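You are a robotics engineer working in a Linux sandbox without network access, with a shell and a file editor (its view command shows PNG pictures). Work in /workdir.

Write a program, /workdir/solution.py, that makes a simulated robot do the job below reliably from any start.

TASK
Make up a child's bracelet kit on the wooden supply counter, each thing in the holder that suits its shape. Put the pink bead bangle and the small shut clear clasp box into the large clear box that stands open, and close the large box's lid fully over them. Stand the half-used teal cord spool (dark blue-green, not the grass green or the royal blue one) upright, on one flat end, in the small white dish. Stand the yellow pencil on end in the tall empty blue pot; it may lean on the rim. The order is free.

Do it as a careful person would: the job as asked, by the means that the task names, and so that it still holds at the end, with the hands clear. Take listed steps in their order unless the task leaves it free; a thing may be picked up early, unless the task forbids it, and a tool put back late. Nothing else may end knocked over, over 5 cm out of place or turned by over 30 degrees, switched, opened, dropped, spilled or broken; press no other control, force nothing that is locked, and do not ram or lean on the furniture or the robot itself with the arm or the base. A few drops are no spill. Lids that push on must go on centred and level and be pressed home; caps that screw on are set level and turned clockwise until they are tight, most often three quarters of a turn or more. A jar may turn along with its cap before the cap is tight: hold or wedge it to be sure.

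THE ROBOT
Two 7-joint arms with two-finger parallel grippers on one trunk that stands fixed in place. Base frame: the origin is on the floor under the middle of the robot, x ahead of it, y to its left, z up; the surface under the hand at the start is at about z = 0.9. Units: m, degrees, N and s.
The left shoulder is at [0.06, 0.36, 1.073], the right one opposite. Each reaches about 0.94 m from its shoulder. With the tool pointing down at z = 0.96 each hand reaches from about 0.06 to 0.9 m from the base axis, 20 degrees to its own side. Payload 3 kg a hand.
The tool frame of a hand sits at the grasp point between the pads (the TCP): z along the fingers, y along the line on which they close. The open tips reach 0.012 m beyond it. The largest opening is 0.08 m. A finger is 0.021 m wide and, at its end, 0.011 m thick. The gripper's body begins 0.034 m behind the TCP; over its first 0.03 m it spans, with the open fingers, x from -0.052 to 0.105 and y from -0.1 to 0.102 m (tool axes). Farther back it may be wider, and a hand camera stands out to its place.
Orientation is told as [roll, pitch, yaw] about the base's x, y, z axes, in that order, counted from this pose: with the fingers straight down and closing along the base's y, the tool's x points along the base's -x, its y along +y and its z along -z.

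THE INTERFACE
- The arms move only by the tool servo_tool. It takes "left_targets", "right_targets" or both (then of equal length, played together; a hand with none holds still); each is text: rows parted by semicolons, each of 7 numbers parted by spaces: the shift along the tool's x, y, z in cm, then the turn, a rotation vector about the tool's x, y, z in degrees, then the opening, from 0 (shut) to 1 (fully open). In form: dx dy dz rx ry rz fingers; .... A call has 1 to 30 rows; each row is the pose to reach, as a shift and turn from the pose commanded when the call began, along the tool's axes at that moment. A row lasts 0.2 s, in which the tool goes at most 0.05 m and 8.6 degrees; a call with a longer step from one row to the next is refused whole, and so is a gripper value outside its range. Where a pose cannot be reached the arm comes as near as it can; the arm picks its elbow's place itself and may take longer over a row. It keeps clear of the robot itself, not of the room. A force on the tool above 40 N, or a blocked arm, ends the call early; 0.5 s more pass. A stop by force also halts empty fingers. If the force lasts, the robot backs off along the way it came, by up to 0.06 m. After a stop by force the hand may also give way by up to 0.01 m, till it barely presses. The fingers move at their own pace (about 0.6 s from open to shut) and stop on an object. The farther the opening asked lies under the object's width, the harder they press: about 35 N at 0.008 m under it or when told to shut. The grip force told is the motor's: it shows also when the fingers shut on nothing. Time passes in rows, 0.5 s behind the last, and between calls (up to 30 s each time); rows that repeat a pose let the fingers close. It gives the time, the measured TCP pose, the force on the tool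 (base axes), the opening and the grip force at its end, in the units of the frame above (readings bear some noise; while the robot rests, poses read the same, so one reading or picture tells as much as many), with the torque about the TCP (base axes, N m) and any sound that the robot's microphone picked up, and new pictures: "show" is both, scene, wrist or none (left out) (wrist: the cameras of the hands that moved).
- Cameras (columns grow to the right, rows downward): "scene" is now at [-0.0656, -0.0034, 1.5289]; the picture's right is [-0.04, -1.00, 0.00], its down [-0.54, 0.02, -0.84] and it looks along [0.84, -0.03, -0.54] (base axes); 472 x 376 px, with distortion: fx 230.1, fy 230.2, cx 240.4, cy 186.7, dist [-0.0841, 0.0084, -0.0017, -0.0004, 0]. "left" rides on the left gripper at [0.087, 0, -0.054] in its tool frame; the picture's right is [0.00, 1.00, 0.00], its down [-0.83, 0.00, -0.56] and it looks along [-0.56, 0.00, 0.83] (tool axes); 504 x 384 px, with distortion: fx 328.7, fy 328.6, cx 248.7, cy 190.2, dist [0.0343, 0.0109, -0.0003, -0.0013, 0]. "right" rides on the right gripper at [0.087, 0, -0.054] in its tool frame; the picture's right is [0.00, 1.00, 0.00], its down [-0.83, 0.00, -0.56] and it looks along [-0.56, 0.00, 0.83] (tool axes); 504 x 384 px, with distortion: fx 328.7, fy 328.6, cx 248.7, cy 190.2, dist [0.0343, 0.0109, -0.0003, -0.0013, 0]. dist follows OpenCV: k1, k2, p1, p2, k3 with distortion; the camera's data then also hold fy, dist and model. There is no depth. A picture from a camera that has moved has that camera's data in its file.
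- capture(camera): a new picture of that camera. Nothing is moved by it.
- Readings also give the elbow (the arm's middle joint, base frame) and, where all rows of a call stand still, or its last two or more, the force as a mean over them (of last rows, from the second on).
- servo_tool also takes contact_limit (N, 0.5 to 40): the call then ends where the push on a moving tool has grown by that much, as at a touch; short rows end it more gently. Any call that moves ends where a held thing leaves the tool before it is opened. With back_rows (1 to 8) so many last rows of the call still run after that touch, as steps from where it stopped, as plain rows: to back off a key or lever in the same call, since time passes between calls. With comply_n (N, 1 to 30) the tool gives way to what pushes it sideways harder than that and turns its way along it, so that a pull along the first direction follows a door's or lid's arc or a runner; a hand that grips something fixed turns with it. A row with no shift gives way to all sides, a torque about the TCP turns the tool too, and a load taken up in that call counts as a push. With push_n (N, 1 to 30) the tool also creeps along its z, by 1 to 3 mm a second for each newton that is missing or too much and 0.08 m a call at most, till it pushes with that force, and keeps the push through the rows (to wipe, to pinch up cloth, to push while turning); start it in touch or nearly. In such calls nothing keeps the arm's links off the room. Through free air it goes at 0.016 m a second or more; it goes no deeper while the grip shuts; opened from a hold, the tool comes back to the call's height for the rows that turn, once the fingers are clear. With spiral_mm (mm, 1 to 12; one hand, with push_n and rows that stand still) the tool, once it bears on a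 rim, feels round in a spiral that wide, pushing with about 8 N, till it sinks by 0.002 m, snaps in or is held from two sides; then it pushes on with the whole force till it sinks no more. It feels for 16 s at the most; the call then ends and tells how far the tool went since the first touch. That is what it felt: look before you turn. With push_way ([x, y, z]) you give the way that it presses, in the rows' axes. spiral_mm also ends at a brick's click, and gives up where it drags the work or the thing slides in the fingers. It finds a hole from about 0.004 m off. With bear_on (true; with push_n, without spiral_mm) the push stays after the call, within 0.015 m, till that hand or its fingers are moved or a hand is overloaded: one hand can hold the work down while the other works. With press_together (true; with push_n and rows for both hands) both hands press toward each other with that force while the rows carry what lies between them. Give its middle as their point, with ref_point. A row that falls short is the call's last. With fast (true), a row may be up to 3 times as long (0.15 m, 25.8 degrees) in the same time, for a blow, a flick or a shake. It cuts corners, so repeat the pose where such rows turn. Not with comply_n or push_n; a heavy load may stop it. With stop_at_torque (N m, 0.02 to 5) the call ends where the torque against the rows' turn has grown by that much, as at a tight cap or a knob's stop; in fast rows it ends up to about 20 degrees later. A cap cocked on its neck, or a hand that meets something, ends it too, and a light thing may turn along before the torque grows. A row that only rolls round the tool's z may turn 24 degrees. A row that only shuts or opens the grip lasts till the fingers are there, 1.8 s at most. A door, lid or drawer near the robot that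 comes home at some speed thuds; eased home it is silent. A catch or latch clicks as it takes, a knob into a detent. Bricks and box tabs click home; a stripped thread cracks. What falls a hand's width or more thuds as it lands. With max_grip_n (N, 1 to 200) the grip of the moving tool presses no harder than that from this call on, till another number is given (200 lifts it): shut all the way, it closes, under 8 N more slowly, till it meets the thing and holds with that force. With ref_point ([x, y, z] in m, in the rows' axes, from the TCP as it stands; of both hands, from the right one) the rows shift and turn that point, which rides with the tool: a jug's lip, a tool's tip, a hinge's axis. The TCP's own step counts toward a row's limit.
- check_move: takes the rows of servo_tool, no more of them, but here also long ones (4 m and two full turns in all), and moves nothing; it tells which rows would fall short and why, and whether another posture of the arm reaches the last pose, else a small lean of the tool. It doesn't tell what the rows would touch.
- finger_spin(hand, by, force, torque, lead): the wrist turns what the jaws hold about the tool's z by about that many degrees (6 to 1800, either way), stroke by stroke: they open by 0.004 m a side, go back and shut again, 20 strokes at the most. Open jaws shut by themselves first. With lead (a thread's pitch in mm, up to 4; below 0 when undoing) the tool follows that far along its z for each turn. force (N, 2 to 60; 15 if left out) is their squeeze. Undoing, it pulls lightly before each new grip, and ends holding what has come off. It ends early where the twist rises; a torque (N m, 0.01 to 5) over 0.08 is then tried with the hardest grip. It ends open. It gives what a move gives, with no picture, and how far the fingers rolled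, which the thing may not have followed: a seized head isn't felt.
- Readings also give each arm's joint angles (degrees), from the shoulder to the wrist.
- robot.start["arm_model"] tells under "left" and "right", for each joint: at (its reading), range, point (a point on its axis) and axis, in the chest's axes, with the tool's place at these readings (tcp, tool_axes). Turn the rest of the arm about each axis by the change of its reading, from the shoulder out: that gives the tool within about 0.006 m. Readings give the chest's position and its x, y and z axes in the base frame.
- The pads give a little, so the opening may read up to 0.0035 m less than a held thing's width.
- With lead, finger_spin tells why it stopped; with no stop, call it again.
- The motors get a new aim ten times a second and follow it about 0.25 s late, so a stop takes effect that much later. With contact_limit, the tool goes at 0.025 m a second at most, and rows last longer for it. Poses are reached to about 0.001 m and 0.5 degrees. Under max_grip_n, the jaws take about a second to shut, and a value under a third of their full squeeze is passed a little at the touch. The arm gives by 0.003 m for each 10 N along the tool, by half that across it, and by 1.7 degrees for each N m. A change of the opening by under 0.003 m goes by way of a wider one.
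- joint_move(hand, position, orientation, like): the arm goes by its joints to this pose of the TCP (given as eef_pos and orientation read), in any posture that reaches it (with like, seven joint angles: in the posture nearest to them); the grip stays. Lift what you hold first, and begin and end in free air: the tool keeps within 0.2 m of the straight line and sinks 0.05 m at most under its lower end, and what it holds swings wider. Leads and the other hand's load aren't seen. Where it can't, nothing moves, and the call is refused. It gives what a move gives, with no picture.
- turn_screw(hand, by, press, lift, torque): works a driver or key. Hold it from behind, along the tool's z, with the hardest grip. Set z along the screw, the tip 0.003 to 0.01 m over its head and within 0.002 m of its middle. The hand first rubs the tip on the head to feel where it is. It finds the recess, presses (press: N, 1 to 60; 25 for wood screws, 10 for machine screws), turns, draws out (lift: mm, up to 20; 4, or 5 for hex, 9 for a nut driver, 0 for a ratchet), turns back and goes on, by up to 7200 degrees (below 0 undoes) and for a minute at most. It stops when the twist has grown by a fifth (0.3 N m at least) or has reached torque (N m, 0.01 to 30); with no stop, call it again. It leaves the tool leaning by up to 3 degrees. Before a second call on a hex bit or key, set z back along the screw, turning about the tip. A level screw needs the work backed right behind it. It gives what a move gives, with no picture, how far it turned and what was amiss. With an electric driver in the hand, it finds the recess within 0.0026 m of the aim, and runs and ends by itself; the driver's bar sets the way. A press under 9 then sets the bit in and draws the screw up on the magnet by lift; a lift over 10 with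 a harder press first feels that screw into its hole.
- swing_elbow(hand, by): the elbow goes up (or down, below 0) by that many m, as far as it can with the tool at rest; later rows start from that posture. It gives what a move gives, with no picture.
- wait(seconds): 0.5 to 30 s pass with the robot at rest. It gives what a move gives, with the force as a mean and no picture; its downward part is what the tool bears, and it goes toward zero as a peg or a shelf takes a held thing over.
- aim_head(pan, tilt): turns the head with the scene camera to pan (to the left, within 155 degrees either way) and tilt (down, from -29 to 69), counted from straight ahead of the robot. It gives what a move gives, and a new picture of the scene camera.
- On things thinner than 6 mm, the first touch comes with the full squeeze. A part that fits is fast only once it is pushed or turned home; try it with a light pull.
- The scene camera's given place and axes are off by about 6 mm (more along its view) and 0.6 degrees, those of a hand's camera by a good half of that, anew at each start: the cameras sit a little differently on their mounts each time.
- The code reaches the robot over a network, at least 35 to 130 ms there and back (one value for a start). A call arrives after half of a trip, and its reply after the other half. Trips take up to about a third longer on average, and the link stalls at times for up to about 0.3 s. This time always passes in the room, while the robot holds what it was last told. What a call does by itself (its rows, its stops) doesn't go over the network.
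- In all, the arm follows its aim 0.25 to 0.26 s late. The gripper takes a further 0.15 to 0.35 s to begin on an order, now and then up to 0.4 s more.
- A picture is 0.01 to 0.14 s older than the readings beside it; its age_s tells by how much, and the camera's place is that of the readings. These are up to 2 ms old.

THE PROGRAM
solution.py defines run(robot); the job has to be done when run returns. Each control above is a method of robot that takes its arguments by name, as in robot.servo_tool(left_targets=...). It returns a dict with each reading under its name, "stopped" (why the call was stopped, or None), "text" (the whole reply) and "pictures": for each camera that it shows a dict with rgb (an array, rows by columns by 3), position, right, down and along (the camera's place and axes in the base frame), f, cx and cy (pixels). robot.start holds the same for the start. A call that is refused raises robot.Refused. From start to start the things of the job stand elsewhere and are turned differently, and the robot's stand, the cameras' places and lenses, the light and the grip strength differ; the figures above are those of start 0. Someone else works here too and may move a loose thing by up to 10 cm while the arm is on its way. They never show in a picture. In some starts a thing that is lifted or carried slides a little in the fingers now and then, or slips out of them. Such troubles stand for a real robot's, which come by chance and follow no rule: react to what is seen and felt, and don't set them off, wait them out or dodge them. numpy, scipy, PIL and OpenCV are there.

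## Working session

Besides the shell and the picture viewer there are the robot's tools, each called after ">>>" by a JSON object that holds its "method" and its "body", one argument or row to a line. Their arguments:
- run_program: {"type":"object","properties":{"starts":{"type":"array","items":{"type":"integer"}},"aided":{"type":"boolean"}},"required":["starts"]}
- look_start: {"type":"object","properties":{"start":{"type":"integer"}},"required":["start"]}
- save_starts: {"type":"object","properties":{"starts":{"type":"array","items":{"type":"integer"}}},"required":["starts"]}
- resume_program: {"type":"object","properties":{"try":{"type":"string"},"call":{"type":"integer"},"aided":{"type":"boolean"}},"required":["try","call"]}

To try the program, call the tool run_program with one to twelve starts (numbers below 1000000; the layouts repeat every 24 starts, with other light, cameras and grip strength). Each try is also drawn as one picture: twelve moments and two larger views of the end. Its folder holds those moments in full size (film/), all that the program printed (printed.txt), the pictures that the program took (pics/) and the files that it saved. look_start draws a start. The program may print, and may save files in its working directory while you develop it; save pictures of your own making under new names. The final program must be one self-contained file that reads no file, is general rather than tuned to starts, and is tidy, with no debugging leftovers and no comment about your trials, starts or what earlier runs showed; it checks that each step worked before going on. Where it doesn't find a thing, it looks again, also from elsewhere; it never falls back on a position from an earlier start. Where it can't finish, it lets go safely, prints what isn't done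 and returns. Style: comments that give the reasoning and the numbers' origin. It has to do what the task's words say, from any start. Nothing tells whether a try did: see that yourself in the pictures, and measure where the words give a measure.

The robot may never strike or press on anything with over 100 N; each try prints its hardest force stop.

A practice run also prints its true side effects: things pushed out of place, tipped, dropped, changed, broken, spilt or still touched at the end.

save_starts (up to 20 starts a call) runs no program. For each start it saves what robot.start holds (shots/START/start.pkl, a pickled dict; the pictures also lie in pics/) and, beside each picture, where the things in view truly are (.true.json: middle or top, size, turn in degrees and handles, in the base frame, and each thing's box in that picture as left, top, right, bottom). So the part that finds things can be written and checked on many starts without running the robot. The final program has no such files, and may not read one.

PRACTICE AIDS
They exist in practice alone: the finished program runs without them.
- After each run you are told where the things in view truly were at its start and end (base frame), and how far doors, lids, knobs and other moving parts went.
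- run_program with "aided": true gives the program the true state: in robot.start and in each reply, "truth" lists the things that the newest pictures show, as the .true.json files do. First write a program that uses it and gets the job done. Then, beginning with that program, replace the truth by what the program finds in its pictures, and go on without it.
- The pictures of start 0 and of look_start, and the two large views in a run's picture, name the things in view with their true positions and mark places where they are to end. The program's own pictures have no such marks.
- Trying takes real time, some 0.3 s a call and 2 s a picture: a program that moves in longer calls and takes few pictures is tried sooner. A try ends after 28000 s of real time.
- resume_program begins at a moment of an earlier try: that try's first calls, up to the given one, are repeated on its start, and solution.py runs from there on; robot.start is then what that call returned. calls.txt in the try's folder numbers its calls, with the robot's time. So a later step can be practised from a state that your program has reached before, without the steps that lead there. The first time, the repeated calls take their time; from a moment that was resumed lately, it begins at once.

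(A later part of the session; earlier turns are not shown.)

```bash
cd /workdir && cat src/5_plan.py
```

```text
# ------------------------------------------------------------------- what is in the way

def tube(foot, top, height, base=0.0, centre=(0.0, 0.0), stretch=1.0):
    """Points about 1 cm apart on the wall of a round thing."""
    shares = np.linspace(0, 1, int(height / 0.014) + 2)
    count = int(2 * np.pi * max(foot, top) * max(stretch, 1) / 0.011) + 4
    return np.vstack([circle(foot + s * (top - foot), base + s * height, count, centre, stretch) for s in shares])


def plate(a, b, c):
    """Points about 1 cm apart on the rectangle with the corner a and its neighbours b and c."""
    a, b, c = np.array([a, b, c], float)
    u, v = (np.linspace(0, 1, int(np.linalg.norm(e - a) / 0.011) + 2) for e in (b, c))
    return (a + u[:, None, None] * (b - a) + v[None, :, None] * (c - a)).reshape(-1, 3)


def walls(x, y, z):
    ends = [(-x, -y), (x, -y), (x, y), (-x, y)]
    return np.vstack([plate((*a, z), (*b, z), (*a, 0.008)) for a, b in zip(ends, ends[1:] + ends)])


def top_face(half):
    return plate(half * [-1, -1, 2], half * [1, -1, 2], half * [-1, 1, 2])


# Each thing as points in its own frame.  The lamp's shade hangs 0.195 m before its foot.
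BODIES = {
    "box": walls(*BOX * [0.5, 0.5, 1]),
    "clasp": top_face(HALF["clasp"]),
    "bangle": circle(RING_R + 0.003, BEAD, 20),
    "spool": tube(SPOOL_R, SPOOL_R, SPOOL_H),
    "dish": tube(0.033, DISH_R, DISH_H),
    "pencil": top_face(HALF["pencil"]),
    "pot": tube(POT_FOOT_R, POT_R, POT_H),
    "jar": np.vstack([tube(0.038, 0.038, 0.102), circle(0.02, 0.102, 10)]),
    "bottle": np.vstack([tube(0.032, 0.032, 0.16, stretch=1.8), tube(0.022, 0.022, 0.11, 0.16, stretch=2.7)]),
    "lamp": np.vstack([tube(0.087, 0.08, 0.022), line((0, 0, 0.02), (0.03, 0, 0.28), 20),
                       line((0.03, 0, 0.28), (-0.14, 0, 0.42), 15), tube(0.075, 0.04, 0.16, 0.3, (-0.195, 0))]),
}
# The catch's tab stands out 8 mm from the inner side of the lid's free edge.
LID_BODY = np.vstack([plate((-BOX[0] / 2, 0, 0.003), (BOX[0] / 2, 0, 0.003), (-BOX[0] / 2, -BOX[1], 0.003)),
                      line((-0.01, -BOX[1], -0.008), (0.01, -BOX[1], -0.008), 3)])
HEIGHTS = TABLE + np.array([0.0, 0.09, 0.125, 0.16, 0.2, 0.24, 0.29, 0.35])


def find_route(arm, start, end, cloud, width, hold=None, detours=0):
    """The lowest clear way between two poses, as a list of poses, or None.

    Low ways come first, so that a thing which slips has not far to fall.  Besides rising,
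    a way may draw back toward the robot, which gives reach and leads round tall things.
    Where none of these is clear, so many random detours are tried.
    """
    ends = [(p, arm.clearance(p, cloud, width, hold) - 0.003) for p in (start, end)]

    def is_clear(pose):
        # 2.5 cm covers the errors of sight and of following; close by the ends less has to do.
        need = min(0.025, *(gap + 0.15 * apart(pose, p) for p, gap in ends))
        return ((apart(pose, start) < 0.04 or np.isfinite(arm.strain(pose)))
                and arm.clearance(pose, cloud, width, hold) >= need)

    @functools.cache
    def leg_is_clear(a, b):
        poses = blend(np.array(a), np.array(b), 0.025, 12)
        return all(map(is_clear, poses[::-4])) and all(map(is_clear, poses))

    def via(pose, height, back=0.0, ease=0.0):
        turned = pose + ease * (start + end - 2 * pose)
        return np.array([max(pose[0] - back, min(pose[0], 0.55)), pose[1], max(pose[2], height), *turned[3:]])

    def ways():
        kinds = itertools.product(HEIGHTS, (0.0, 0.07, 0.15, 0.26), (0.0, 0.4), (False, True), (False, True))
        for height, back, ease, rise_first, sink_last in sorted(kinds, key=lambda k: k[0] + 0.4 * k[1] + 0.1 * k[2]):
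            yield ([via(start, height)] * rise_first + [via(p, height, back, ease) for p in (start, end)]
                   + [via(end, height)] * sink_last + [end])
        random = np.random.default_rng(0)
        leaving, coming = [start], [end]
        for _ in range(detours):
            for poses in (leaving, coming):
                pose = poses[0] + random.normal([-0.05, 0, 0.08, 0, 0, 0], [0.07, 0.08, 0.06, 25, 12, 12])
                if leg_is_clear(tuple(poses[0]), tuple(pose)):
                    poses.append(pose)
        yield from ([a, b, end] for a, b in sorted(itertools.product(leaving, coming), key=lambda p: apart(*p))[:detours])

    for poses in ways():
        way = [b for a, b in zip([start] + poses, poses) if apart(a, b) > 1e-6] or [end]
        if all(leg_is_clear(tuple(a), tuple(b)) for a, b in zip([start] + way, way)):
            return way
    return None


Option = namedtuple("Option", "cost arm poses extra", defaults=(None,))


def cheapest(options, cloud, width):
    """Yields the feasible options, the best first.

    The arm's strain and the want of room add to the cost.  As they only ever add, they are
    worked out for an option only when it has come to the front of the queue.
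    """
    def crowding(arm, pose):
        # Sight is good to some 3 mm from close by.
        gap = arm.clearance(pose, cloud, width)
        return 4 * max(0, 1 - gap / 0.025) ** 2 if gap >= 0.004 else np.inf

    tests = [Arm.strain, crowding]
    queue = [(option.cost, number, 0) for number, option in enumerate(options)]
    heapq.heapify(queue)
    while queue:
        cost, number, passed = heapq.heappop(queue)
        option, worst = options[number], 0.0
        if passed == len(tests):
            yield option._replace(cost=cost)
            continue
        for pose in reversed(option.poses):
            worst = max(worst, tests[passed](option.arm, pose))
            if worst == np.inf:
                break
        else:
            heapq.heappush(queue, (cost + worst, number, passed + 1))


# ---------------------------------------------------------------------- grips and goals

# How the thing will be held, the opening to come down with, and the squeeze.
Grip = namedtuple("Grip", "cost hold opening force")
# The frame at which a thing is to be let go, and the shift to where it comes in from.
Goal = namedtuple("Goal", "cost frame lift")


def pitched(yaw, pitch):
    """Tool axes with level pads; a pitch above 0 lowers the camera's side of the hand."""
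    return rot(z=yaw) @ rot(y=-pitch) @ DOWN


def tip_height(pitch):
    """How high the grasp point is when a corner of the fingertips is 1 mm over the counter."""
    a = np.radians(abs(pitch))
    return TIP * np.cos(a) + FINGER_HALF * np.sin(a) + 0.001


def grips_for(name):
    """All the ways to take hold of a thing."""
    def grip(cost, point, yaw, pitch, width, opening, force):
        tool = Frame(np.array(point, float), pitched(yaw, pitch))
        return Grip(cost, Hold(name, tool.inverse, width), opening, force)

    if name == "clasp":
        # Across its width; only where that fails across its length, which leaves 6 mm a side.
        # 15 N hold it and do not spring its lid.
        for pitch in (0, 8, -8, 16, -16, 24, -24, -31, -38):
            for slide in (0, 0.012, -0.012):
                yield grip(40 * abs(slide), (slide, 0, tip_height(pitch)), 0, pitch, CLASP[1], 0.068, 15)
            yield grip(1, (0, 0, tip_height(pitch)), 90, pitch, CLASP[0], OPENING, 15)
    elif name == "bangle":
        # One finger inside the ring and one outside: so it can be laid close to a wall.
        for pitch, side in itertools.product((0, 10, -10, 22, -22, -34), (1, -1)):
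            yield grip(0, (0, side * RING_R, tip_height(pitch)), 0, pitch, BEAD, 0.036, 20)
    elif name == "spool":
        # By its upper flange, so that the fingers stay over the rim of the dish.  The steep
        # pitches serve for a spool that lies on its side.
        for pitch in (0, 12, -12, 22, -22, -32, -42, 45, -55):
            yield grip(0, (0, 0, SPOOL_H - 0.002), 0, pitch, 2 * SPOOL_R, OPENING, 20)
    else:
        # Near the end that will be on top, the fingers slanting toward the other one: the
        # hand then stays over the pot's rim and need not be laid flat.  The +x end goes down.
        for back, slant, side in itertools.product((0.06, 0.045), (0, 12, 24), (1, -1)):
            yield grip((24 - 2 * slant) / 30 + 20 * (0.06 - back), (-back, 0, tip_height(slant)),
                       90 - 90 * side, side * slant, PENCIL_D, 0.036, 25)


def likenesses(name):
    """The turns that leave a thing's outline as it is, with a cost for each."""
    if name == "pencil":
        return [(0.0, step(yaw=180)), (0.8, step())]        # rather on its rubber than on its point
    spins = [step(yaw=yaw) for yaw in range(0, 360, 15 if name in ROUND else 180)]
    ends = [step(), Frame(SPOOL_H * UP, rot(x=180))] if name == "spool" else [step()]
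    return [(0.0, end @ spin) for end in ends for spin in spins]


def box_goals(hold, box, free_end, floor):
    """Places in the large box: for the bangle toward its free end (+1 or -1 along x).

    The hand's long body has to run along the hinge, the camera away from the lid, and the
    fingers' thick roots need 3 cm to the end walls: so both grasp points lie near the
    middle, a little to the front.  A thing may land slightly tipped; it then settles.
    """
    x = free_end * (0.033 if hold.name == "bangle" else -0.008)
    for flip, skew, tip in itertools.product((90, -90), range(-21, 22, 7), range(-12, 13, 4)):
        lying = rot(x=tip) @ rot(z=flip + skew)
        tool = Frame(np.zeros(3), lying) @ hold.frame.inverse
        if tool.axes[1, 0] > -0.7 or (hold.name == "bangle" and tool.origin[0] * free_end > 0):
            continue
        low = (hull(hold.name) @ lying.T).min(0)
        for spare, fall, cost in ((0.010, 0.0, 0.0), (0.006, 0.0, 0.3), (0.006, 0.01, 1.5), (0.014, 0.01, 1.5)):
            origin = np.array([x, spare - BOX_INNER[1] - low[1], floor + fall - low[2]])
            yield Goal(cost + abs(skew) / 14 + abs(tip) / 10, box @ Frame(origin, lying), (0.057 - floor - fall) * UP)


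def pot_goals(hold, pot):
    """The pencil goes in over the pot's middle, and ends leaning 11 degrees, 6 mm short of the rim.

    Let go, it only nods onto the rim, and stands too steep for its foot to slide away.
    """
    for toward, spin in itertools.product(range(0, 360, 45), range(0, 360, 20)):
        side = pot @ step(yaw=toward)
        frame = (side @ Frame(np.array([0.026, 0, 0.004]), rot(y=11) @ rot(z=spin) @ rot(y=90))
                 @ step(x=-PENCIL_L / 2, z=-PENCIL_D / 2))
        if (frame @ hold.frame.inverse).axes[2, 2] < -0.09:
            yield Goal(0, frame, side.axes @ [-0.026, 0, POT_H + 0.02])


# ----------------------------------------------------------------------------- planning

# aside: the thing is only to be set down on the way.
Plan = namedtuple("Plan", "arm grip start pose aside")
# Angles that the lid is pushed to; its hinge holds it up to 45 degrees off upright.
SHUT, AJAR, WIDE = 10, 70, 126


class Planner:
    """Works out the moves from what was last seen.  Each kind comes as a ranked choice."""

    def __init__(self, sight, arms):
        self.sight, self.at, self.arms = sight, sight.at, arms
        self.failed = []                  # poses at which a grip or a landing went wrong

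    def cloud(self, without=(), lid=None):
        """Points on all that stands on the counter, the lid as it is or at a given angle."""
        without = [*without, *(arm.hold.name for arm in self.arms if arm.hold)]
        parts = [np.zeros((1, 3))] + [frame.place(BODIES[name]) for name, frame in self.at.items() if name not in without]
        if "box" in self.at and "lid" not in without:
            parts.append((self.at["box"] @ hinge(lid or self.sight.lid)).place(LID_BODY))
        return np.vstack(parts)

    def route(self, arm, pose, opening=0.0, detours=0):
        return find_route(arm, arm.aim, pose, self.cloud(), max(arm.width, opening), arm.hold, detours)

    def routed(self, options, opening=0.0):
        """Yields those of the first options to whose first pose there is a clear way, with that way."""
        options = list(itertools.islice(options, 12))
        for count, detours in ((12, 0), (4, 100)):
            for option in options[:count]:
                way = self.route(option.arm, option.poses[0], opening, detours)
                if way:
                    yield option, way

    def doubt(self, pose):
        """What went wrong once is tried another way first."""
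        return sum(apart(pose, other) < 0.02 for other in self.failed)

    # ---- where things are to go

    def along_box(self, name):
        return self.at["box"].local(self.at[name].place(hull(name)))

    def free_end(self):
        """The end of the large box (+1 or -1 along its x) that is left for the bangle."""
        for name, sign in (("clasp", -1), ("bangle", 1)):
            if self.sight.is_in(name):
                return sign if self.along_box(name)[:, 0].mean() > 0 else -sign
        shoulder = min((arm.shoulder for arm in self.arms), key=lambda s: abs(s[1] - self.at["box"].origin[1]))
        return 1 if self.at["box"].local(shoulder)[0] > 0 else -1

    def room(self, name):
        """How far from the large box's middle a thing in it keeps, toward its own end."""
        return (self.along_box(name)[:, 0] * self.free_end() * (1 if name == "bangle" else -1)).min()

    def goals(self, hold):
        holder = self.at[HOLDER[hold.name]]
        if hold.name == "spool":
            return [Goal(0, holder @ step(z=DISH_FLOOR, yaw=yaw), 0.075 * UP) for yaw in range(0, 360, 12)]
        if hold.name == "pencil":
            return list(pot_goals(hold, holder))
        # Where the other thing leaves no room, this one goes on top: 25 mm in all, in 34.
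        other = "clasp" if hold.name == "bangle" else "bangle"
        crowded = self.sight.is_in(other) and self.room(other) < 0.019
        return list(box_goals(hold, holder, self.free_end(), BOX_FLOOR + crowded * 2 * HALF[other][2]))

    def stops(self, name):
        """Places to put a thing down on the way: on bare wood, in easy reach, well off all else."""
        others, holder, stops = self.cloud([name])[:, :2], self.at[HOLDER[name]], []
        for x, y in itertools.product(np.arange(0.5, 0.76, 0.04), np.arange(-0.44, 0.33, 0.04)):
            room = np.hypot(*(others - [x, y]).T).min()
            if room > HALF[name][0] + 0.035 and self.sight.is_bare(step(x, y, TABLE), HALF[name][0] + 0.03):
                stops.append((20 * max(0, 0.13 - room) + 4 * np.hypot(*(holder.origin[:2] - [x, y])), x, y))
        # Best turned as it is to lie in its holder.
        return [Goal(cost + abs(wrap(turn, 180)) / 60, step(x, y, TABLE, holder.yaw + 90 + turn), 0.05 * UP)
                for cost, x, y in sorted(stops)[:8] for turn in range(0, 360, 30)]

    def landings(self, arm, hold, goals, aside=False, lid=None):
        """Yields the options to set a held thing down: the pose above and the pose of release."""
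        options = [Option(goal.cost + self.doubt(pose), arm, [shifted(pose, goal.lift), pose])
                   for goal in goals for pose in arm.poses(goal.frame @ hold.frame.inverse)]
        # The fingers pass close over the dish's rim, but always the same way.
        cloud = self.cloud([hold.name] + ["dish"] * (hold.name == "spool" and not aside), lid)
        return cheapest(options, cloud, hold.width + 0.006)

    def lid_is_in_the_way(self):
        """Whether the hand would get into the large box much better with the lid wide open."""
        def cost(lid):
            return min((option.cost for grip in grips_for("bangle") for arm in self.arms for option in
                        itertools.islice(self.landings(arm, grip.hold, self.goals(grip.hold), lid=lid), 1)), default=99)
        return self.sight.lid < WIDE - 12 and cost(None) > cost(WIDE) + 1.2

    # ---- whole moves

    def transfers(self, name, aside):
        """Yields plans to bring a thing to its holder or to a stop, each with all of its poses."""
        cloud, stops, pairs = self.cloud([name]), aside and self.stops(name), []
        frames = [(cost, self.at[name] @ turn) for cost, turn in likenesses(name)]
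        for arm, grip in itertools.product(self.arms, grips_for(name)):
            tools = [(cost, frame @ grip.hold.frame.inverse) for cost, frame in frames]
            options = [Option(grip.cost + cost + short + self.doubt(pose), arm, [backed(pose, run_up), pose])
                       for cost, tool in tools if tool.axes[2, 2] < -0.5 for pose in arm.poses(tool)
                       for run_up, short in ((0.08, 0), (0.045, 1))]
            takes = list(itertools.islice(cheapest(options, cloud, grip.opening), 4))
            if takes:
                puts = self.landings(arm, grip.hold, stops if aside else self.goals(grip.hold), aside)
                for take, put in itertools.product(takes, itertools.islice(puts, 4)):
                    turning = abs(take.poses[1][3] - put.poses[1][3]) / 150 + abs(take.poses[1][3] - arm.aim[3]) / 500
                    pairs.append((take.cost + put.cost + turning, Plan(arm, grip, *take.poses, aside), put.poses))
        pairs = [pair[1:] for pair in sorted(pairs, key=lambda pair: pair[0])]
        for count, detours in ((25, 0), (4, 100)):
            for plan, (above, pose) in pairs[:count]:
                hold, lifted = plan.grip.hold, shifted(plan.pose, 0.035 * UP)
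                there = self.route(plan.arm, plan.start, plan.grip.opening, detours=detours)
                carry = there and find_route(plan.arm, lifted, above, cloud, hold.width, hold, detours)
                if carry:
                    yield plan, [*there, plan.pose, lifted, *carry, pose]

    def carries(self, arm, aside):
        """Ways to bring the held thing to its place, the nearer ones first."""
        goals = self.stops(arm.hold.name) if aside else self.goals(arm.hold)
        options = itertools.islice(self.landings(arm, arm.hold, goals, aside), 24)
        return self.routed(sorted(options, key=lambda option: option.cost + 4 * apart(option.poses[0], arm.aim)))

    def lookouts(self, arms, name, used):
        """Ways to bring a thing's last place into the middle of a hand camera's view.

        used: the places of the cameras that have looked already.
        """
        target, options = self.at[name].origin, []
        # The fingers take up the picture's foot, so the thing is best 28 degrees off their line.
        for arm, distance, yaw, pitch in itertools.product(arms, (0.28, 0.36), range(0, 360, 30), (0, 20, 40, -15)):
            tool = pitched(yaw, pitch)
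            sight_line = tool @ rot(y=-28) @ UP
            camera = target - distance * sight_line
            if name == "pencil" and abs(sight_line @ self.at[name].axes[:, 0]) > 0.9:
                continue                  # it would be seen end on
            for pose in arm.poses(Frame(camera - tool @ CAMERA, tool)):
                if all(np.linalg.norm(camera - other) > 0.14 for other in used):
                    options.append(Option(4 * apart(pose, arm.aim) + abs(pitch) / 40, arm, [pose]))
        return self.routed(cheapest(options, self.cloud(), OPENING))

    def shoves(self):
        """Ways to slide the clasp box to its end of the large box with the shut fingers."""
        box, end, options = self.at["box"], -self.free_end(), []
        # The fingers' side is 12 mm from their middle; they start 8 mm off and stop 3 mm early.
        start, stop = self.room("clasp") - 0.02, BOX_INNER[0] - CLASP[1] - 0.015
        y = self.along_box("clasp")[:, 1].mean()
        for arm, pitch, roll, skew, side in itertools.product(self.arms, range(-40, 25, 8), (0, 7, 14), (0, 10, -10), (0, -0.008)):
            tool = Frame(np.array([end * start, y + side, BOX_FLOOR + 0.003 + tip_height(pitch)]),
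                         rot(y=-end * roll) @ pitched(90 + skew, pitch))
            for pose in arm.poses(box @ tool):
                poses = [shifted(pose, 0.045 * UP), pose, shifted(pose, end * (stop - start) * box.axes[:, 0])]
                options.append(Option(abs(skew) / 10 + 100 * abs(side) + 4 * apart(pose, arm.aim), arm, poses))
        return self.routed(cheapest(options, self.cloud(["clasp"]), 0.0))

    def swings(self, angle):
        """Ways to push the lid round to an angle with the fingertips, near its free edge.

        The fingers are shut.  Only to bring the lid ajar they are open, and the farther one
        pulls it: that reaches 7 cm more.  The poses are: above, beside the lid, along its arc.
        """
        box, lid, options = self.at["box"], self.sight.lid, []
        side, opening = -1 if angle == WIDE else 1, OPENING * (angle == AJAR)
        lids = [box @ hinge(a) for a in np.linspace(lid, angle, int(abs(lid - angle) / 12) + 2)]
        for x, radius in itertools.product((0, 0.035, -0.035, 0.06, -0.06), (0.092, 0.1)):
            # The lid's face is 4 mm off its hinge, and the fingers' side 12 mm off their middle.
            # They end 2 cm from the free edge, so as not to slide off it.
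            radii = np.linspace(radius, 0.09, len(lids))
            tips = [frame.place([x, -r, 0.002 + side * 0.014]) for frame, r in zip(lids, radii)]
            for arm, lean, yaw in itertools.product(self.arms, (0, 12, 24, 34, 44), range(0, 360, 20)):
                tool = rot(z=arm.heading(box.origin)) @ rot(y=-lean) @ rot(z=yaw) @ DOWN
                _, closing, (_, along, across) = tool.T @ lids[0].axes
                if opening and abs(closing[0]) > 0.35:
                    continue
                # Fingers that slant across the lid's edge have to start farther from its face.
                gap = (0.015 + (BOX[1] - radius) * max(side * across, 0)) / max(along, 0.4)
                start = tips[0] + side * gap * lids[0].axes[:, 2]
                finger = [0, np.sign(closing[2]) * (opening and opening / 2 + 0.012), TIP]
                for first in arm.poses(Frame(start - tool @ finger, tool)):
                    arc = [shifted(first, tip - start) for tip in [start] + tips]
                    above = backed(first, 0.035 + opening / 2)
                    cost = lean / 30 + 15 * abs(x) + 70 * radius + abs(first[3] - arm.aim[3]) / 200 + self.doubt(first)
                    options.append(Option(cost, arm, [above, first, arc[len(arc) // 2], arc[-1]], arc))
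        points = [frame.place(LID_BODY) for frame in lids[:1] + lids]

        def is_neat(arm, arc):
            """The hand comes in clear of the lid, and only the fingers touch it as it turns."""
            return (all(arm.clearance(backed(arc[0], by), points[0], 0.0, fingers=not opening) > 0.004 for by in (0, 0.018))
                    and all(arm.clearance(pose, near, 0.0, fingers=False) > 0.006 for pose, near in zip(arc, points)))

        return self.routed((option._replace(poses=option.poses[:1] + option.extra)
                            for option in cheapest(options, self.cloud(["lid"]), opening)
                            if is_neat(option.arm, option.extra)), opening)
```

```bash
cd /workdir && cat src/6_job.py
```

```text
# ------------------------------------------------------------------------------ the job

STEPS = {"clasp": "the clasp box is not in the large box", "bangle": "the bangle is not in the large box",
         "lid": "the large box is not shut", "spool": "the spool does not stand in the dish",
         "pencil": "the pencil does not stand in the pot"}
# From 0.35 m over these places the hands' cameras have the whole counter in view, most of it twice.
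SURVEY = {"right": ((0.42, -0.40), (0.55, -0.40), (0.58, -0.14), (0.42, -0.14)),
          "left": ((0.42, 0.30), (0.56, 0.24), (0.46, 0.04))}


class Job:
    def __init__(self, robot):
        self.robot = robot
        self.arms = [Arm(robot, "right"), Arm(robot, "left")]
        self.sight = Sight(robot, self.arms)
        self.planner = Planner(self.sight, self.arms)
        self.at = self.sight.at
        self.turns = itertools.cycle((0, 20, -20))      # each survey looks from other angles
        self.pressed = False                            # the lid was felt to be home

    # ---- moving about

    def travel(self, arm, pose, opening=None):
        """Goes to a pose by a clear way; tells whether it arrived."""
        way = self.planner.route(arm, pose, opening or 0.0, detours=100)
        return bool(way) and arm.follow(way, opening)

    def withdraw(self, arm):
        """Goes back as it came, out of a tight place, until there is a clear way on."""
        while arm.trail and not self.planner.route(arm, arm.home):
            arm.move([arm.trail.pop()])

    def park(self, arm):
        for _ in range(3):
            if apart(arm.aim, arm.home) > 0.03:
                self.withdraw(arm)
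                self.travel(arm, arm.home)

    def use(self, arm):
        """Takes the other arm out of this one's way."""
        for other in self.arms:
            if other is not arm:
                self.park(other)

    def first(self, choices):
        """The first (option, way) that the robot's own check lets pass."""
        for option, way in choices:
            self.use(option.arm)
            if option.arm.reaches(way + option.poses[1:]):
                return option, way
        return None, None

    # ---- looking

    def survey(self):
        turn, shots = next(self.turns), []
        for arm in self.arms:
            self.use(arm)
            self.withdraw(arm)
            for x, y in SURVEY[arm.side]:
                if self.travel(arm, np.array([x, y, TABLE + 0.35, turn, 0, 0]), OPENING):
                    shots.append(self.sight.shoot(arm))
        for arm in self.arms:
            self.park(arm)
        if shots:
            self.sight.chart(shots)

    def look(self, arm, *names):
        """Renews the places of things from where the hand is; tells whether it saw them all."""
        views = [self.sight.view(self.sight.shoot(arm))]
        return all([self.sight.track(views, name) for name in names])

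    def views_of(self, name, arms):
        """Yields ever more views of a thing's last place, each new one from another side."""
        views = []
        for arm in arms:
            # What has been moved may stand anywhere near: straight up is the safe way out.
            raised = shifted(arm.aim, (TABLE + 0.18 - arm.aim[2]) * UP)
            if raised[2] > arm.aim[2] + 0.02 and self.planner.route(arm, raised) and arm.reaches([raised]):
                self.travel(arm, raised)
        for _ in range(3):
            option, way = self.first(self.planner.lookouts(arms, name, [view.eye for view in views]))
            if option and option.arm.follow(way):
                views.append(self.sight.view(self.sight.shoot(option.arm)))
                yield views

    def seek(self, name, arms):
        """Looks for a thing round its last place; tells whether it was found."""
        return any(self.sight.track(views[-1:], name) or (len(views) > 1 and self.sight.track(views, name))
                   for views in self.views_of(name, arms))

    def locate(self, name):
        """Makes sure of a thing's place, by as wide a search as it takes."""
        if name in self.sight.unsure and name in self.at:
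            self.seek(name, self.arms)
        for _ in range(2):
            if not self.sight.knows(name):
                self.survey()
        return self.sight.knows(name)

    # ---- picking up

    def choose(self, name):
        """The best plan to bring a thing to its holder; failing that, to a stop on the way."""
        for aside in (False, True):
            for plan, poses in self.planner.transfers(name, aside):
                self.use(plan.arm)
                if plan.arm.reaches(poses):
                    return plan
        return None

    def pick(self, plan):
        """Grips a thing and lifts it; tells whether it is held."""
        arm, grip, name = plan.arm, plan.grip, plan.grip.hold.name
        planned, cloud, pose = self.at[name], self.planner.cloud([name]), plan.pose
        if not self.travel(arm, plan.start, grip.opening):
            self.sight.unsure.add(name)
            return False
        # Someone may move the thing while the arm is on its way: it is looked at from 8 cm
        # and again with the fingertips just over it.  If it has gone far, the plan is void.
        for distance in (0.03, 0.022):
            if not (self.look(arm, name) and self.at[name].is_near(planned, 0.015, 12)):
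                break
            pose = pose_of(self.at[name] @ planned.inverse @ frame_of(plan.pose), pose[3])
            if arm.clearance(pose, cloud, grip.opening) < 0.002 or not arm.move([backed(pose, distance)], stride=0.02):
                break
        else:
            if self.take(arm, grip, pose):
                return True
            self.sight.unsure.add(name)
        arm.move([shifted(pose, plan.start[:3] - plan.pose[:3])], stride=0.02)
        if not self.sight.knows(name):
            self.look(arm, name)
        return False

    def take(self, arm, grip, pose):
        """Goes down the last bit, shuts the fingers and lifts."""
        hold = grip.hold
        # Flat things need the tips right down on the counter, which is felt for.
        met = arm.feel(pose if hold.name == "spool" else backed(pose, -0.006))
        if not met or arm.aim[2] < pose[2] + 0.003:
            if met:
                arm.move([shifted(arm.aim, 0.001 * UP)], rest=0)
            # The thing's height in the hand follows from where the hand has stopped.
            hold = hold._replace(frame=frame_of(shifted(pose, (arm.aim[2] - pose[2]) * UP)).inverse @ frame_of(pose) @ hold.frame)
            arm.grip(grip.force)
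            # The pads give by up to 3.5 mm.
            if abs(arm.width - hold.width) < 0.0045:
                arm.hold = hold
                arm.move([shifted(arm.aim, 0.035 * UP)], stride=0.012)
                return self.still_holds(arm)
            arm.set_fingers(grip.opening)
        self.planner.failed.append(pose)
        return False

    def still_holds(self, arm):
        hold = arm.hold
        if arm.width < hold.width - 0.005:
            print(f"The {hold.name} slipped out of the fingers.")
            arm.hold = None
            below = arm.tool @ hold.frame
            self.at[hold.name] = step(*below.origin[:2], TABLE, below.yaw * (hold.name in YAWS))
            self.sight.unsure.add(hold.name)
            arm.set_fingers(min(hold.width + 0.02, OPENING))
        return bool(arm.hold)

    # ---- setting down

    def put(self, arm, aside):
        """Brings the held thing to its holder, or to a stop, and lets go of it there."""
        name, checked = arm.hold.name, False
        for attempt in range(10):
            aside = aside or attempt >= 7 or not self.sight.knows(HOLDER[name])
            option, way = self.first(self.planner.carries(arm, aside))
            if not option:
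                if aside:
                    self.withdraw(arm)
                aside = True
                continue
            # The hand only goes down from where it has just seen the holder and its load.
            ready = checked and apart(arm.aim, option.poses[0]) < 0.025
            arrived = arm.move(way, stride=0.02) if ready else arm.follow(way)
            if not self.still_holds(arm):
                return
            checked = arrived and not ready and self.check(arm, aside)
            if arrived and ready and self.land(arm, *option.poses, aside):
                return
            if not self.still_holds(arm):
                return

    def check(self, arm, aside):
        """Looks at the held thing and its holder; tells whether the hand is still over that."""
        name, holder = arm.hold.name, HOLDER[arm.hold.name]
        if name == "pencil":
            # With the hand tipped over, only the head's camera has the pot in view.
            view = self.sight.head_view()
            self.sight.read_hold(arm, view)
            there = aside or self.sight.watch_pot(view)
        else:
            shot = self.sight.shoot(arm)
            self.sight.read_hold(arm, self.sight.view(shot._replace(load=[])))
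            there = aside or self.sight.track([self.sight.view(shot)], holder)
        if not there:
            self.seek(holder, [arm])
        return there

    def land(self, arm, above, pose, aside):
        """Lowers the held thing till it bears and lets go; tells whether it did."""
        name, holder = arm.hold.name, HOLDER[arm.hold.name]
        way = unit(above[:3] - pose[:3])
        below = shifted(pose, -0.004 * way)
        if name == "pencil" and not aside:
            # Its length under the fingers may be 1 cm less than was seen.
            deeper = shifted(below, -0.012 * UP)
            if arm.clearance(deeper, self.planner.cloud(), arm.width) > 0.003:
                below = deeper
            met = arm.feel(shifted(pose, 0.06 * way))
        else:
            met = not arm.move([shifted(pose, 0.045 * way)], stride=0.02, rest=0)
        if not met:
            arm.feel(below)
        if arm.width < arm.hold.width - 0.005:
            return False
        # A thing that stops well short of its place has met a rim.
        landed = arm.aim[2] < pose[2] + {"spool": 0.008, "pencil": 0.02}.get(name, 0.022)
        if landed and name == "pencil" and not aside:
            before = self.at[holder]
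            landed = self.sight.watch_pot(self.sight.head_view()) and self.at[holder].is_near(before, 0.025, 1)
        if not landed:
            self.planner.failed.append(pose)
            arm.move([above], stride=0.02)
            return False
        arm.move([shifted(arm.aim, 0.001 * UP)], rest=0)
        hold, pose = arm.hold, arm.aim
        arm.set_fingers(min(arm.width + (0.03 if name == "pencil" else 0.008), OPENING))
        arm.hold = None
        left = frame_of(pose) @ hold.frame
        self.sight.unsure.add(name)
        if name == "pencil" and not aside:
            self.at[name] = left
            arm.move([backed(pose, 0.06)], stride=0.015)
        else:
            # A thing that has landed tipped settles flat.
            floor = TABLE + (0 if aside else BOX_FLOOR if holder == "box" else DISH_FLOOR)
            self.at[name] = step(*left.place(HALF[name][2] * UP)[:2], floor, left.yaw * (name in YAWS))
            arm.move([shifted(pose, 0.022 * UP), above], stride=0.012)
            self.look(arm, *[holder] * (not aside), name)
        self.withdraw(arm)
        return True

    def make_room(self):
        """Slides the clasp box to its end of the large box, so that the bangle lies beside it."""
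        if not self.sight.is_in("clasp") or self.planner.room("clasp") >= 0.019:
            return
        option, way = self.first(self.planner.shoves())
        if not option:
            return
        arm, (above, behind, end) = option.arm, option.poses
        if not arm.follow(way):
            return
        arm.set_fingers(0.0)
        before = self.at["clasp"]
        if self.look(arm, "box", "clasp") and self.at["clasp"].is_near(before, 0.004, 5):
            if not arm.feel(behind):
                arm.feel(end, 4.0)
                pushed = unit(end[:3] - behind[:3])
                self.at["clasp"] = step(*pushed * max((arm.aim - behind)[:3] @ pushed - 0.008, 0)) @ before
                arm.move([shifted(arm.aim, -0.008 * pushed)], rest=0)
            arm.move([shifted(arm.aim, 0.06 * UP)], stride=0.02)
            self.look(arm, "box", "clasp")
        self.withdraw(arm)

    def bring(self, name):
        """Takes a thing to its holder, and again as often as it is seen not to be there."""
        for _ in range(10):
            if not (self.locate(HOLDER[name]) and self.locate(name)) or self.sight.is_in(name):
                return
            if HOLDER[name] == "box" and self.sight.lid < 60:
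                return
            if HOLDER[name] == "box" and self.planner.lid_is_in_the_way():
                self.swing_lid(WIDE)
            if name == "bangle":
                self.make_room()
            plan = self.choose(name)
            if not plan:
                return
            if self.pick(plan):
                self.put(plan.arm, plan.aside)
            if plan.arm.hold:
                self.let_go(plan.arm)

    def let_go(self, arm):
        """The last resort with a load: straight down till it bears."""
        lowest = (arm.tool @ arm.hold.frame).place(hull(arm.hold.name))[:, 2].min()
        pose, name = arm.aim, arm.hold.name
        arm.feel(shifted(pose, (TABLE - lowest) * UP))
        self.at[name] = step(*(arm.tool @ arm.hold.frame).origin[:2], TABLE)
        self.sight.unsure.add(name)
        arm.set_fingers(min(arm.width + 0.01, OPENING))
        arm.hold = None
        arm.move([pose], stride=0.02)

    # ---- the lid

    def lid_is_there(self, arm):
        """Whether the hand's camera shows the lid, or else its box, where it was last seen."""
        views, box, lid = [self.sight.view(self.sight.shoot(arm))], self.at["box"], self.sight.lid
        return ((self.sight.read_lid(views) and abs(self.sight.lid - lid) < 5)
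                or (self.sight.track(views, "box") and self.at["box"].is_near(box, 0.008, 5)))

    def swing_lid(self, angle):
        """Pushes the lid to an angle, and a shut one home; tells whether there was a way to try."""
        option, way = self.first(self.planner.swings(angle))
        if not option:
            return False
        arm, (_, beside, *arc) = option.arm, option.poses
        # The lid yields to under 1 N; 5 N mean that something else is in the way.
        ready = arm.follow(way, OPENING * (angle == AJAR)) and self.lid_is_there(arm)
        done = ready and not arm.feel(beside) and arm.move(arc, stride=0.005, rest=0, contact_limit=5.0)
        if done:
            self.sight.lid = angle
        if done and angle <= SHUT:
            met = arm.feel(shifted(arm.aim, -0.04 * UP), 6.0)
            lowest = arm.tool.place(corners(*hand_boxes(0.0)[0]))[:, 2].min()
            done = self.pressed = met and abs(lowest - TABLE - BOX[2] - LID_T) < 0.005
        if not done:
            self.planner.failed.append(beside)
        arm.move([backed(arm.aim, 0.04)], stride=0.015)
        for views in self.views_of("box", [arm]):
            if self.sight.read_lid(views[-1:]) or (self.sight.track(views[-1:], "box") and self.sight.read_lid(views[-1:])):
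                break
        return True

    def shut_lid(self):
        for _ in range(5):
            if self.is_done("lid") or not (self.is_done("clasp") and self.is_done("bangle") and self.locate("box")):
                return
            # A lid that stands at the edge of the arm's reach is first drawn nearer.
            if not (self.swing_lid(min(self.sight.lid, SHUT)) or (self.sight.lid > AJAR + 10 and self.swing_lid(AJAR))):
                return

    # ---- all of it

    def is_done(self, step_name):
        if step_name == "lid":
            return self.pressed and self.sight.lid < 8
        return self.sight.is_in(step_name)

    def work(self):
        # Tilted 40 degrees, the head has the counter in the middle of its view.
        self.robot.aim_head(pan=0, tilt=40)
        self.survey()
        # What could not be done may be possible once the other things are out of the way.
        for name in list(STEPS) * 2:
            try:
                self.shut_lid() if name == "lid" else self.bring(name)
            except self.robot.Refused as refusal:
                print(f"A move was refused: {refusal}")
                for arm in self.arms:
                    if arm.hold:
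                        self.let_go(arm)
        for arm in self.arms:
            self.park(arm)
        missing = [text for name, text in STEPS.items() if not self.is_done(name)]
        print("Not done: " + "; ".join(missing) + "." if missing else "The kit is made up.")


def run(robot):
    Job(robot).work()
```

```bash
cd /workdir && cat dev/rep.py; cat dev/patch.py; sed -n 112,124p runs/019_start104/calls.txt | cut -c1-260
```

```text
# rebuild a Job from a saved view
import sys; sys.path.insert(0,'/workdir/dev')
from offplan import *
import nv
def jobat(run,n):
    v=nv.get(run,n); s=int(v['id'].split(':')[0])%24
    j=job(s)
    for k,f in v['at'].items(): j.at[k]=Frame(*f)
    j.sight.lid=v['lid']
    for a in j.arms:
        a.aim=v['arms'][a.side]['aim'].copy(); h=v['arms'][a.side]['hold']; a.hold=h and Hold(h[0],Frame(*h[1]),h[2])
        a.reading=dict(a.reading); a.reading[a.side+'_grip_width']=v['arms'][a.side]['width']
    return j


# ======== DEV ONLY: logging; the program itself never reads the truth ========
import pickle, time, traceback
np.set_printoptions(precision=3, suppress=True, linewidth=200)
TN={'box':'card box','clasp':'clasp box','bangle':'bead bangle','spool':'half-used cord spool','dish':'sorting dish','pencil':'pencil','pot':'spare tool pot'}
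class D: T={}; now=[]; n=0; t=0; calls=0; lob=0; depth=0
def log(*a): print('%3d %3.0f'%(D.calls,D.t),' '*D.depth,*a,file=open('log.txt','a'))
class Spy:
    def __init__(s,r): s.r=r; s.start=r.start; s.Refused=r.Refused; s.upd(r.start)
    def upd(s,o):
        D.t=o.get('t',D.t)
        if o.get('truth'):
            D.now=[t['name'] for t in o['truth']]
            for t in o['truth']:
                old=D.T.get(t['name'])
                if old and t['name'] not in('lobster clasp','cord spool','bead','bead tub') and 'size' in t and np.linalg.norm(np.subtract(old['centre'],t['centre']))>0.004 and not any(a.hold and TN[a.hold.name]==t['name'] for a in D.job.arms): log('~~',t['name'],old['centre'],t['centre'],t['yaw'],t['tilt'])
                D.T[t['name']]=t
            lob=[t['tilt'] for t in o['truth'] if t['name']=='lobster clasp']
            if lob and max(lob)>25 and not D.lob: D.lob=1; log('LOBSTER',lob)
    def __getattr__(s,k):
        def f(**kw):
            D.calls+=1
            try: o=getattr(s.r,k)(**kw)
            except s.r.Refused as e: log('REFUSED',k,e); raise
            s.upd(o)
            if k=='servo_tool':
                f=max(np.linalg.norm(o[a+'_ft_force']) for a in('left','right'))
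                if o['stopped'] and ('contact_limit' not in kw or f>10 or 'as was asked' not in o['stopped']): log('STOP %.0f N'%f,o['stopped'][:150])
                if 'out of reach' in o['text']: log('OUT OF REACH')
            if k=='check_move' and 'every row is in reach' not in o['text']: log('check_move:',o['text'][:160].replace('\n',' '))
            for l in o['text'].split('\n'):
                if 'sound' in l or 'hear' in l: log('SOUND',l[:120])
            if k=='capture':
                c=kw['camera']; D.n+=1
                pickle.dump(dict(pic=o['pictures'][c],side=c,T=dict(D.T),now=D.now,at={n:tuple(f) for n,f in D.job.at.items()},lid=D.job.sight.lid,mounts=D.job.sight.mounts,head_shift=D.job.sight.head_shift,
                    arms={a.side:dict(aim=a.aim,tool=tuple(a.tool),width=a.width,hold=a.hold and (a.hold.name,tuple(a.hold.frame),a.hold.width),hidden=a.bodies() if c=='scene' else a.fingers()) for a in D.job.arms}),open('v%02d.pkl'%D.n,'wb'))
            return o
        return f
def err(name,f):
    t=D.T.get(TN.get(name))
    if not t: return '%s yaw %.0f'%(f.origin,f.yaw)
    h=HALF[name][2] if name in HALF else 0
    e=(f.place([0,0,h])-t['centre'])[:2]*1000; a=wrap(f.yaw-t['yaw'],180) if name in YAWS else 0
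    return '%serr %.0f %.0f °%.0f tilt %.0f/%d'%('!! ' if np.hypot(*e)>10 or (abs(a)>6 and name!='pencil') else '',*e,a,f.tilt,t['tilt'])
def spy(cls,name,before=None,after=None):
    f=getattr(cls,name)
    def g(s,*a,**k):
        t=time.process_time()
        if before: log(name,before(s,*a,**k))
        D.depth+=1
        try: r=f(s,*a,**k)
        finally: D.depth-=1
        if after:
            x=after(s,r,*a,**k); dt=time.process_time()-t
            if x is not None: log(name,'->',x,'cpu %.0f'%dt if dt>6 else '')
        return r
    setattr(cls,name,g)
_plain=is_plain
def is_plain(found,least=0.8,shown=0.5):
    D.fit='%.2f(%.2f)'%found[1:]; D.fits=getattr(D,'fits',[])+[D.fit]; return _plain(found,least,shown)
def fits():
    x=' '.join([f for f in getattr(D,'fits',[]) if f[-5:-1]>'0.50'][:7]); D.fits=[]; return x
spy(Sight,'track',after=lambda s,r,v,n:'v%d %s %s %s %s'%(D.n,n,r,fits(),err(n,s.at[n]) if r else 'LOST'))
spy(Sight,'find',after=lambda s,r,v,n,a:'v%d %s %s %s %s'%(D.n,n,r,fits(),err(n,s.at[n]) if r else 'LOST'))
spy(Sight,'chart',after=lambda s,r,v:'lid %s head %s %s '%(s.lid,s.head_shift*1000,fits())+' '.join('%s %s'%(n,s.at[n].origin[:2]) for n in LANDMARKS))
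spy(Sight,'read_lid',after=lambda s,r,v:'v%d %s %s %s true %s'%(D.n,r,s.lid,fits(),D.T.get('card box lid',{}).get('now')))
def held(s,r,arm,*a):
    o=D.hold.frame; n=arm.hold.frame
    return 'v%d %s slide %s turn %s %s'%(D.n,fits(),(1000*(n.place(HALF[arm.hold.name][2]*UP)-o.place(HALF[arm.hold.name][2]*UP))).round(),rotvec(n.axes@o.axes.T).round(),err(arm.hold.name,arm.tool@n))
spy(Sight,'read_hold',after=held)
def took(s,r,arm,grip,pose):
    D.hold=arm.hold; return '%s w %.4f'%(r,arm.width)
spy(Job,'take',after=took)
spy(Job,'choose',after=lambda s,p,n:'%s NOPLAN'%n if not p else '%s %s %s %s'%(n,p.arm.side,'ASIDE'*p.aside,p.pose))
spy(Job,'land',before=lambda s,arm,above,pose,aside:'%s %s'%(pose,'ASIDE'*aside),after=lambda s,r,*a:r)
spy(Job,'seek',before=lambda s,n,a:n)
spy(Job,'survey',before=lambda s:'')
spy(Job,'let_go',before=lambda s,a:'!!')
spy(Job,'swing_lid',before=lambda s,a:a,after=lambda s,r,a:'pressed %s lid %s'%(s.pressed,s.sight.lid))
spy(Job,'make_room',after=lambda s,r:'room %.3f'%s.planner.room('clasp') if s.sight.is_in('clasp') else 'clasp not in')
spy(Job,'first',after=lambda s,r,c:'NONE' if not r[0] else None)
spy(Job,'travel',after=lambda s,r,a,p,*k:None if r else '%s FAILED %s'%(a.side,p))
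spy(Job,'still_holds',after=lambda s,r,a:None if r else 'SLIP at %s'%a.aim)
spy(Arm,'feel',after=lambda s,r,p,*k:'%s left %.1f mm'%(r,1000*np.linalg.norm(s.aim[:3]-p[:3])))
spy(Job,'bring',after=lambda s,r,n:None if s.is_done(n) else '!! %s NOT DONE'%n)
def run(robot):
    for k in list(STEPS):
        if ONLY and k not in ONLY: del STEPS[k]
    D.job=Job(Spy(robot)); t=time.process_time()
    try: D.job.work()
    except Exception: log(traceback.format_exc()); raise
    log('END cpu %.0f'%(time.process_time()-t))
112 243.1 s servo_tool
113 246.2 s servo_tool
114 247.6 s servo_tool
115 248.2 s check_move
116 248.3 s check_move
117 251.9 s servo_tool
118 255.5 s servo_tool
119 255.6 s capture
120 261.9 s servo_tool
121 266.7 s servo_tool
122 268.2 s servo_tool
123 270.4 s servo_tool
124 270.6 s check_move
```

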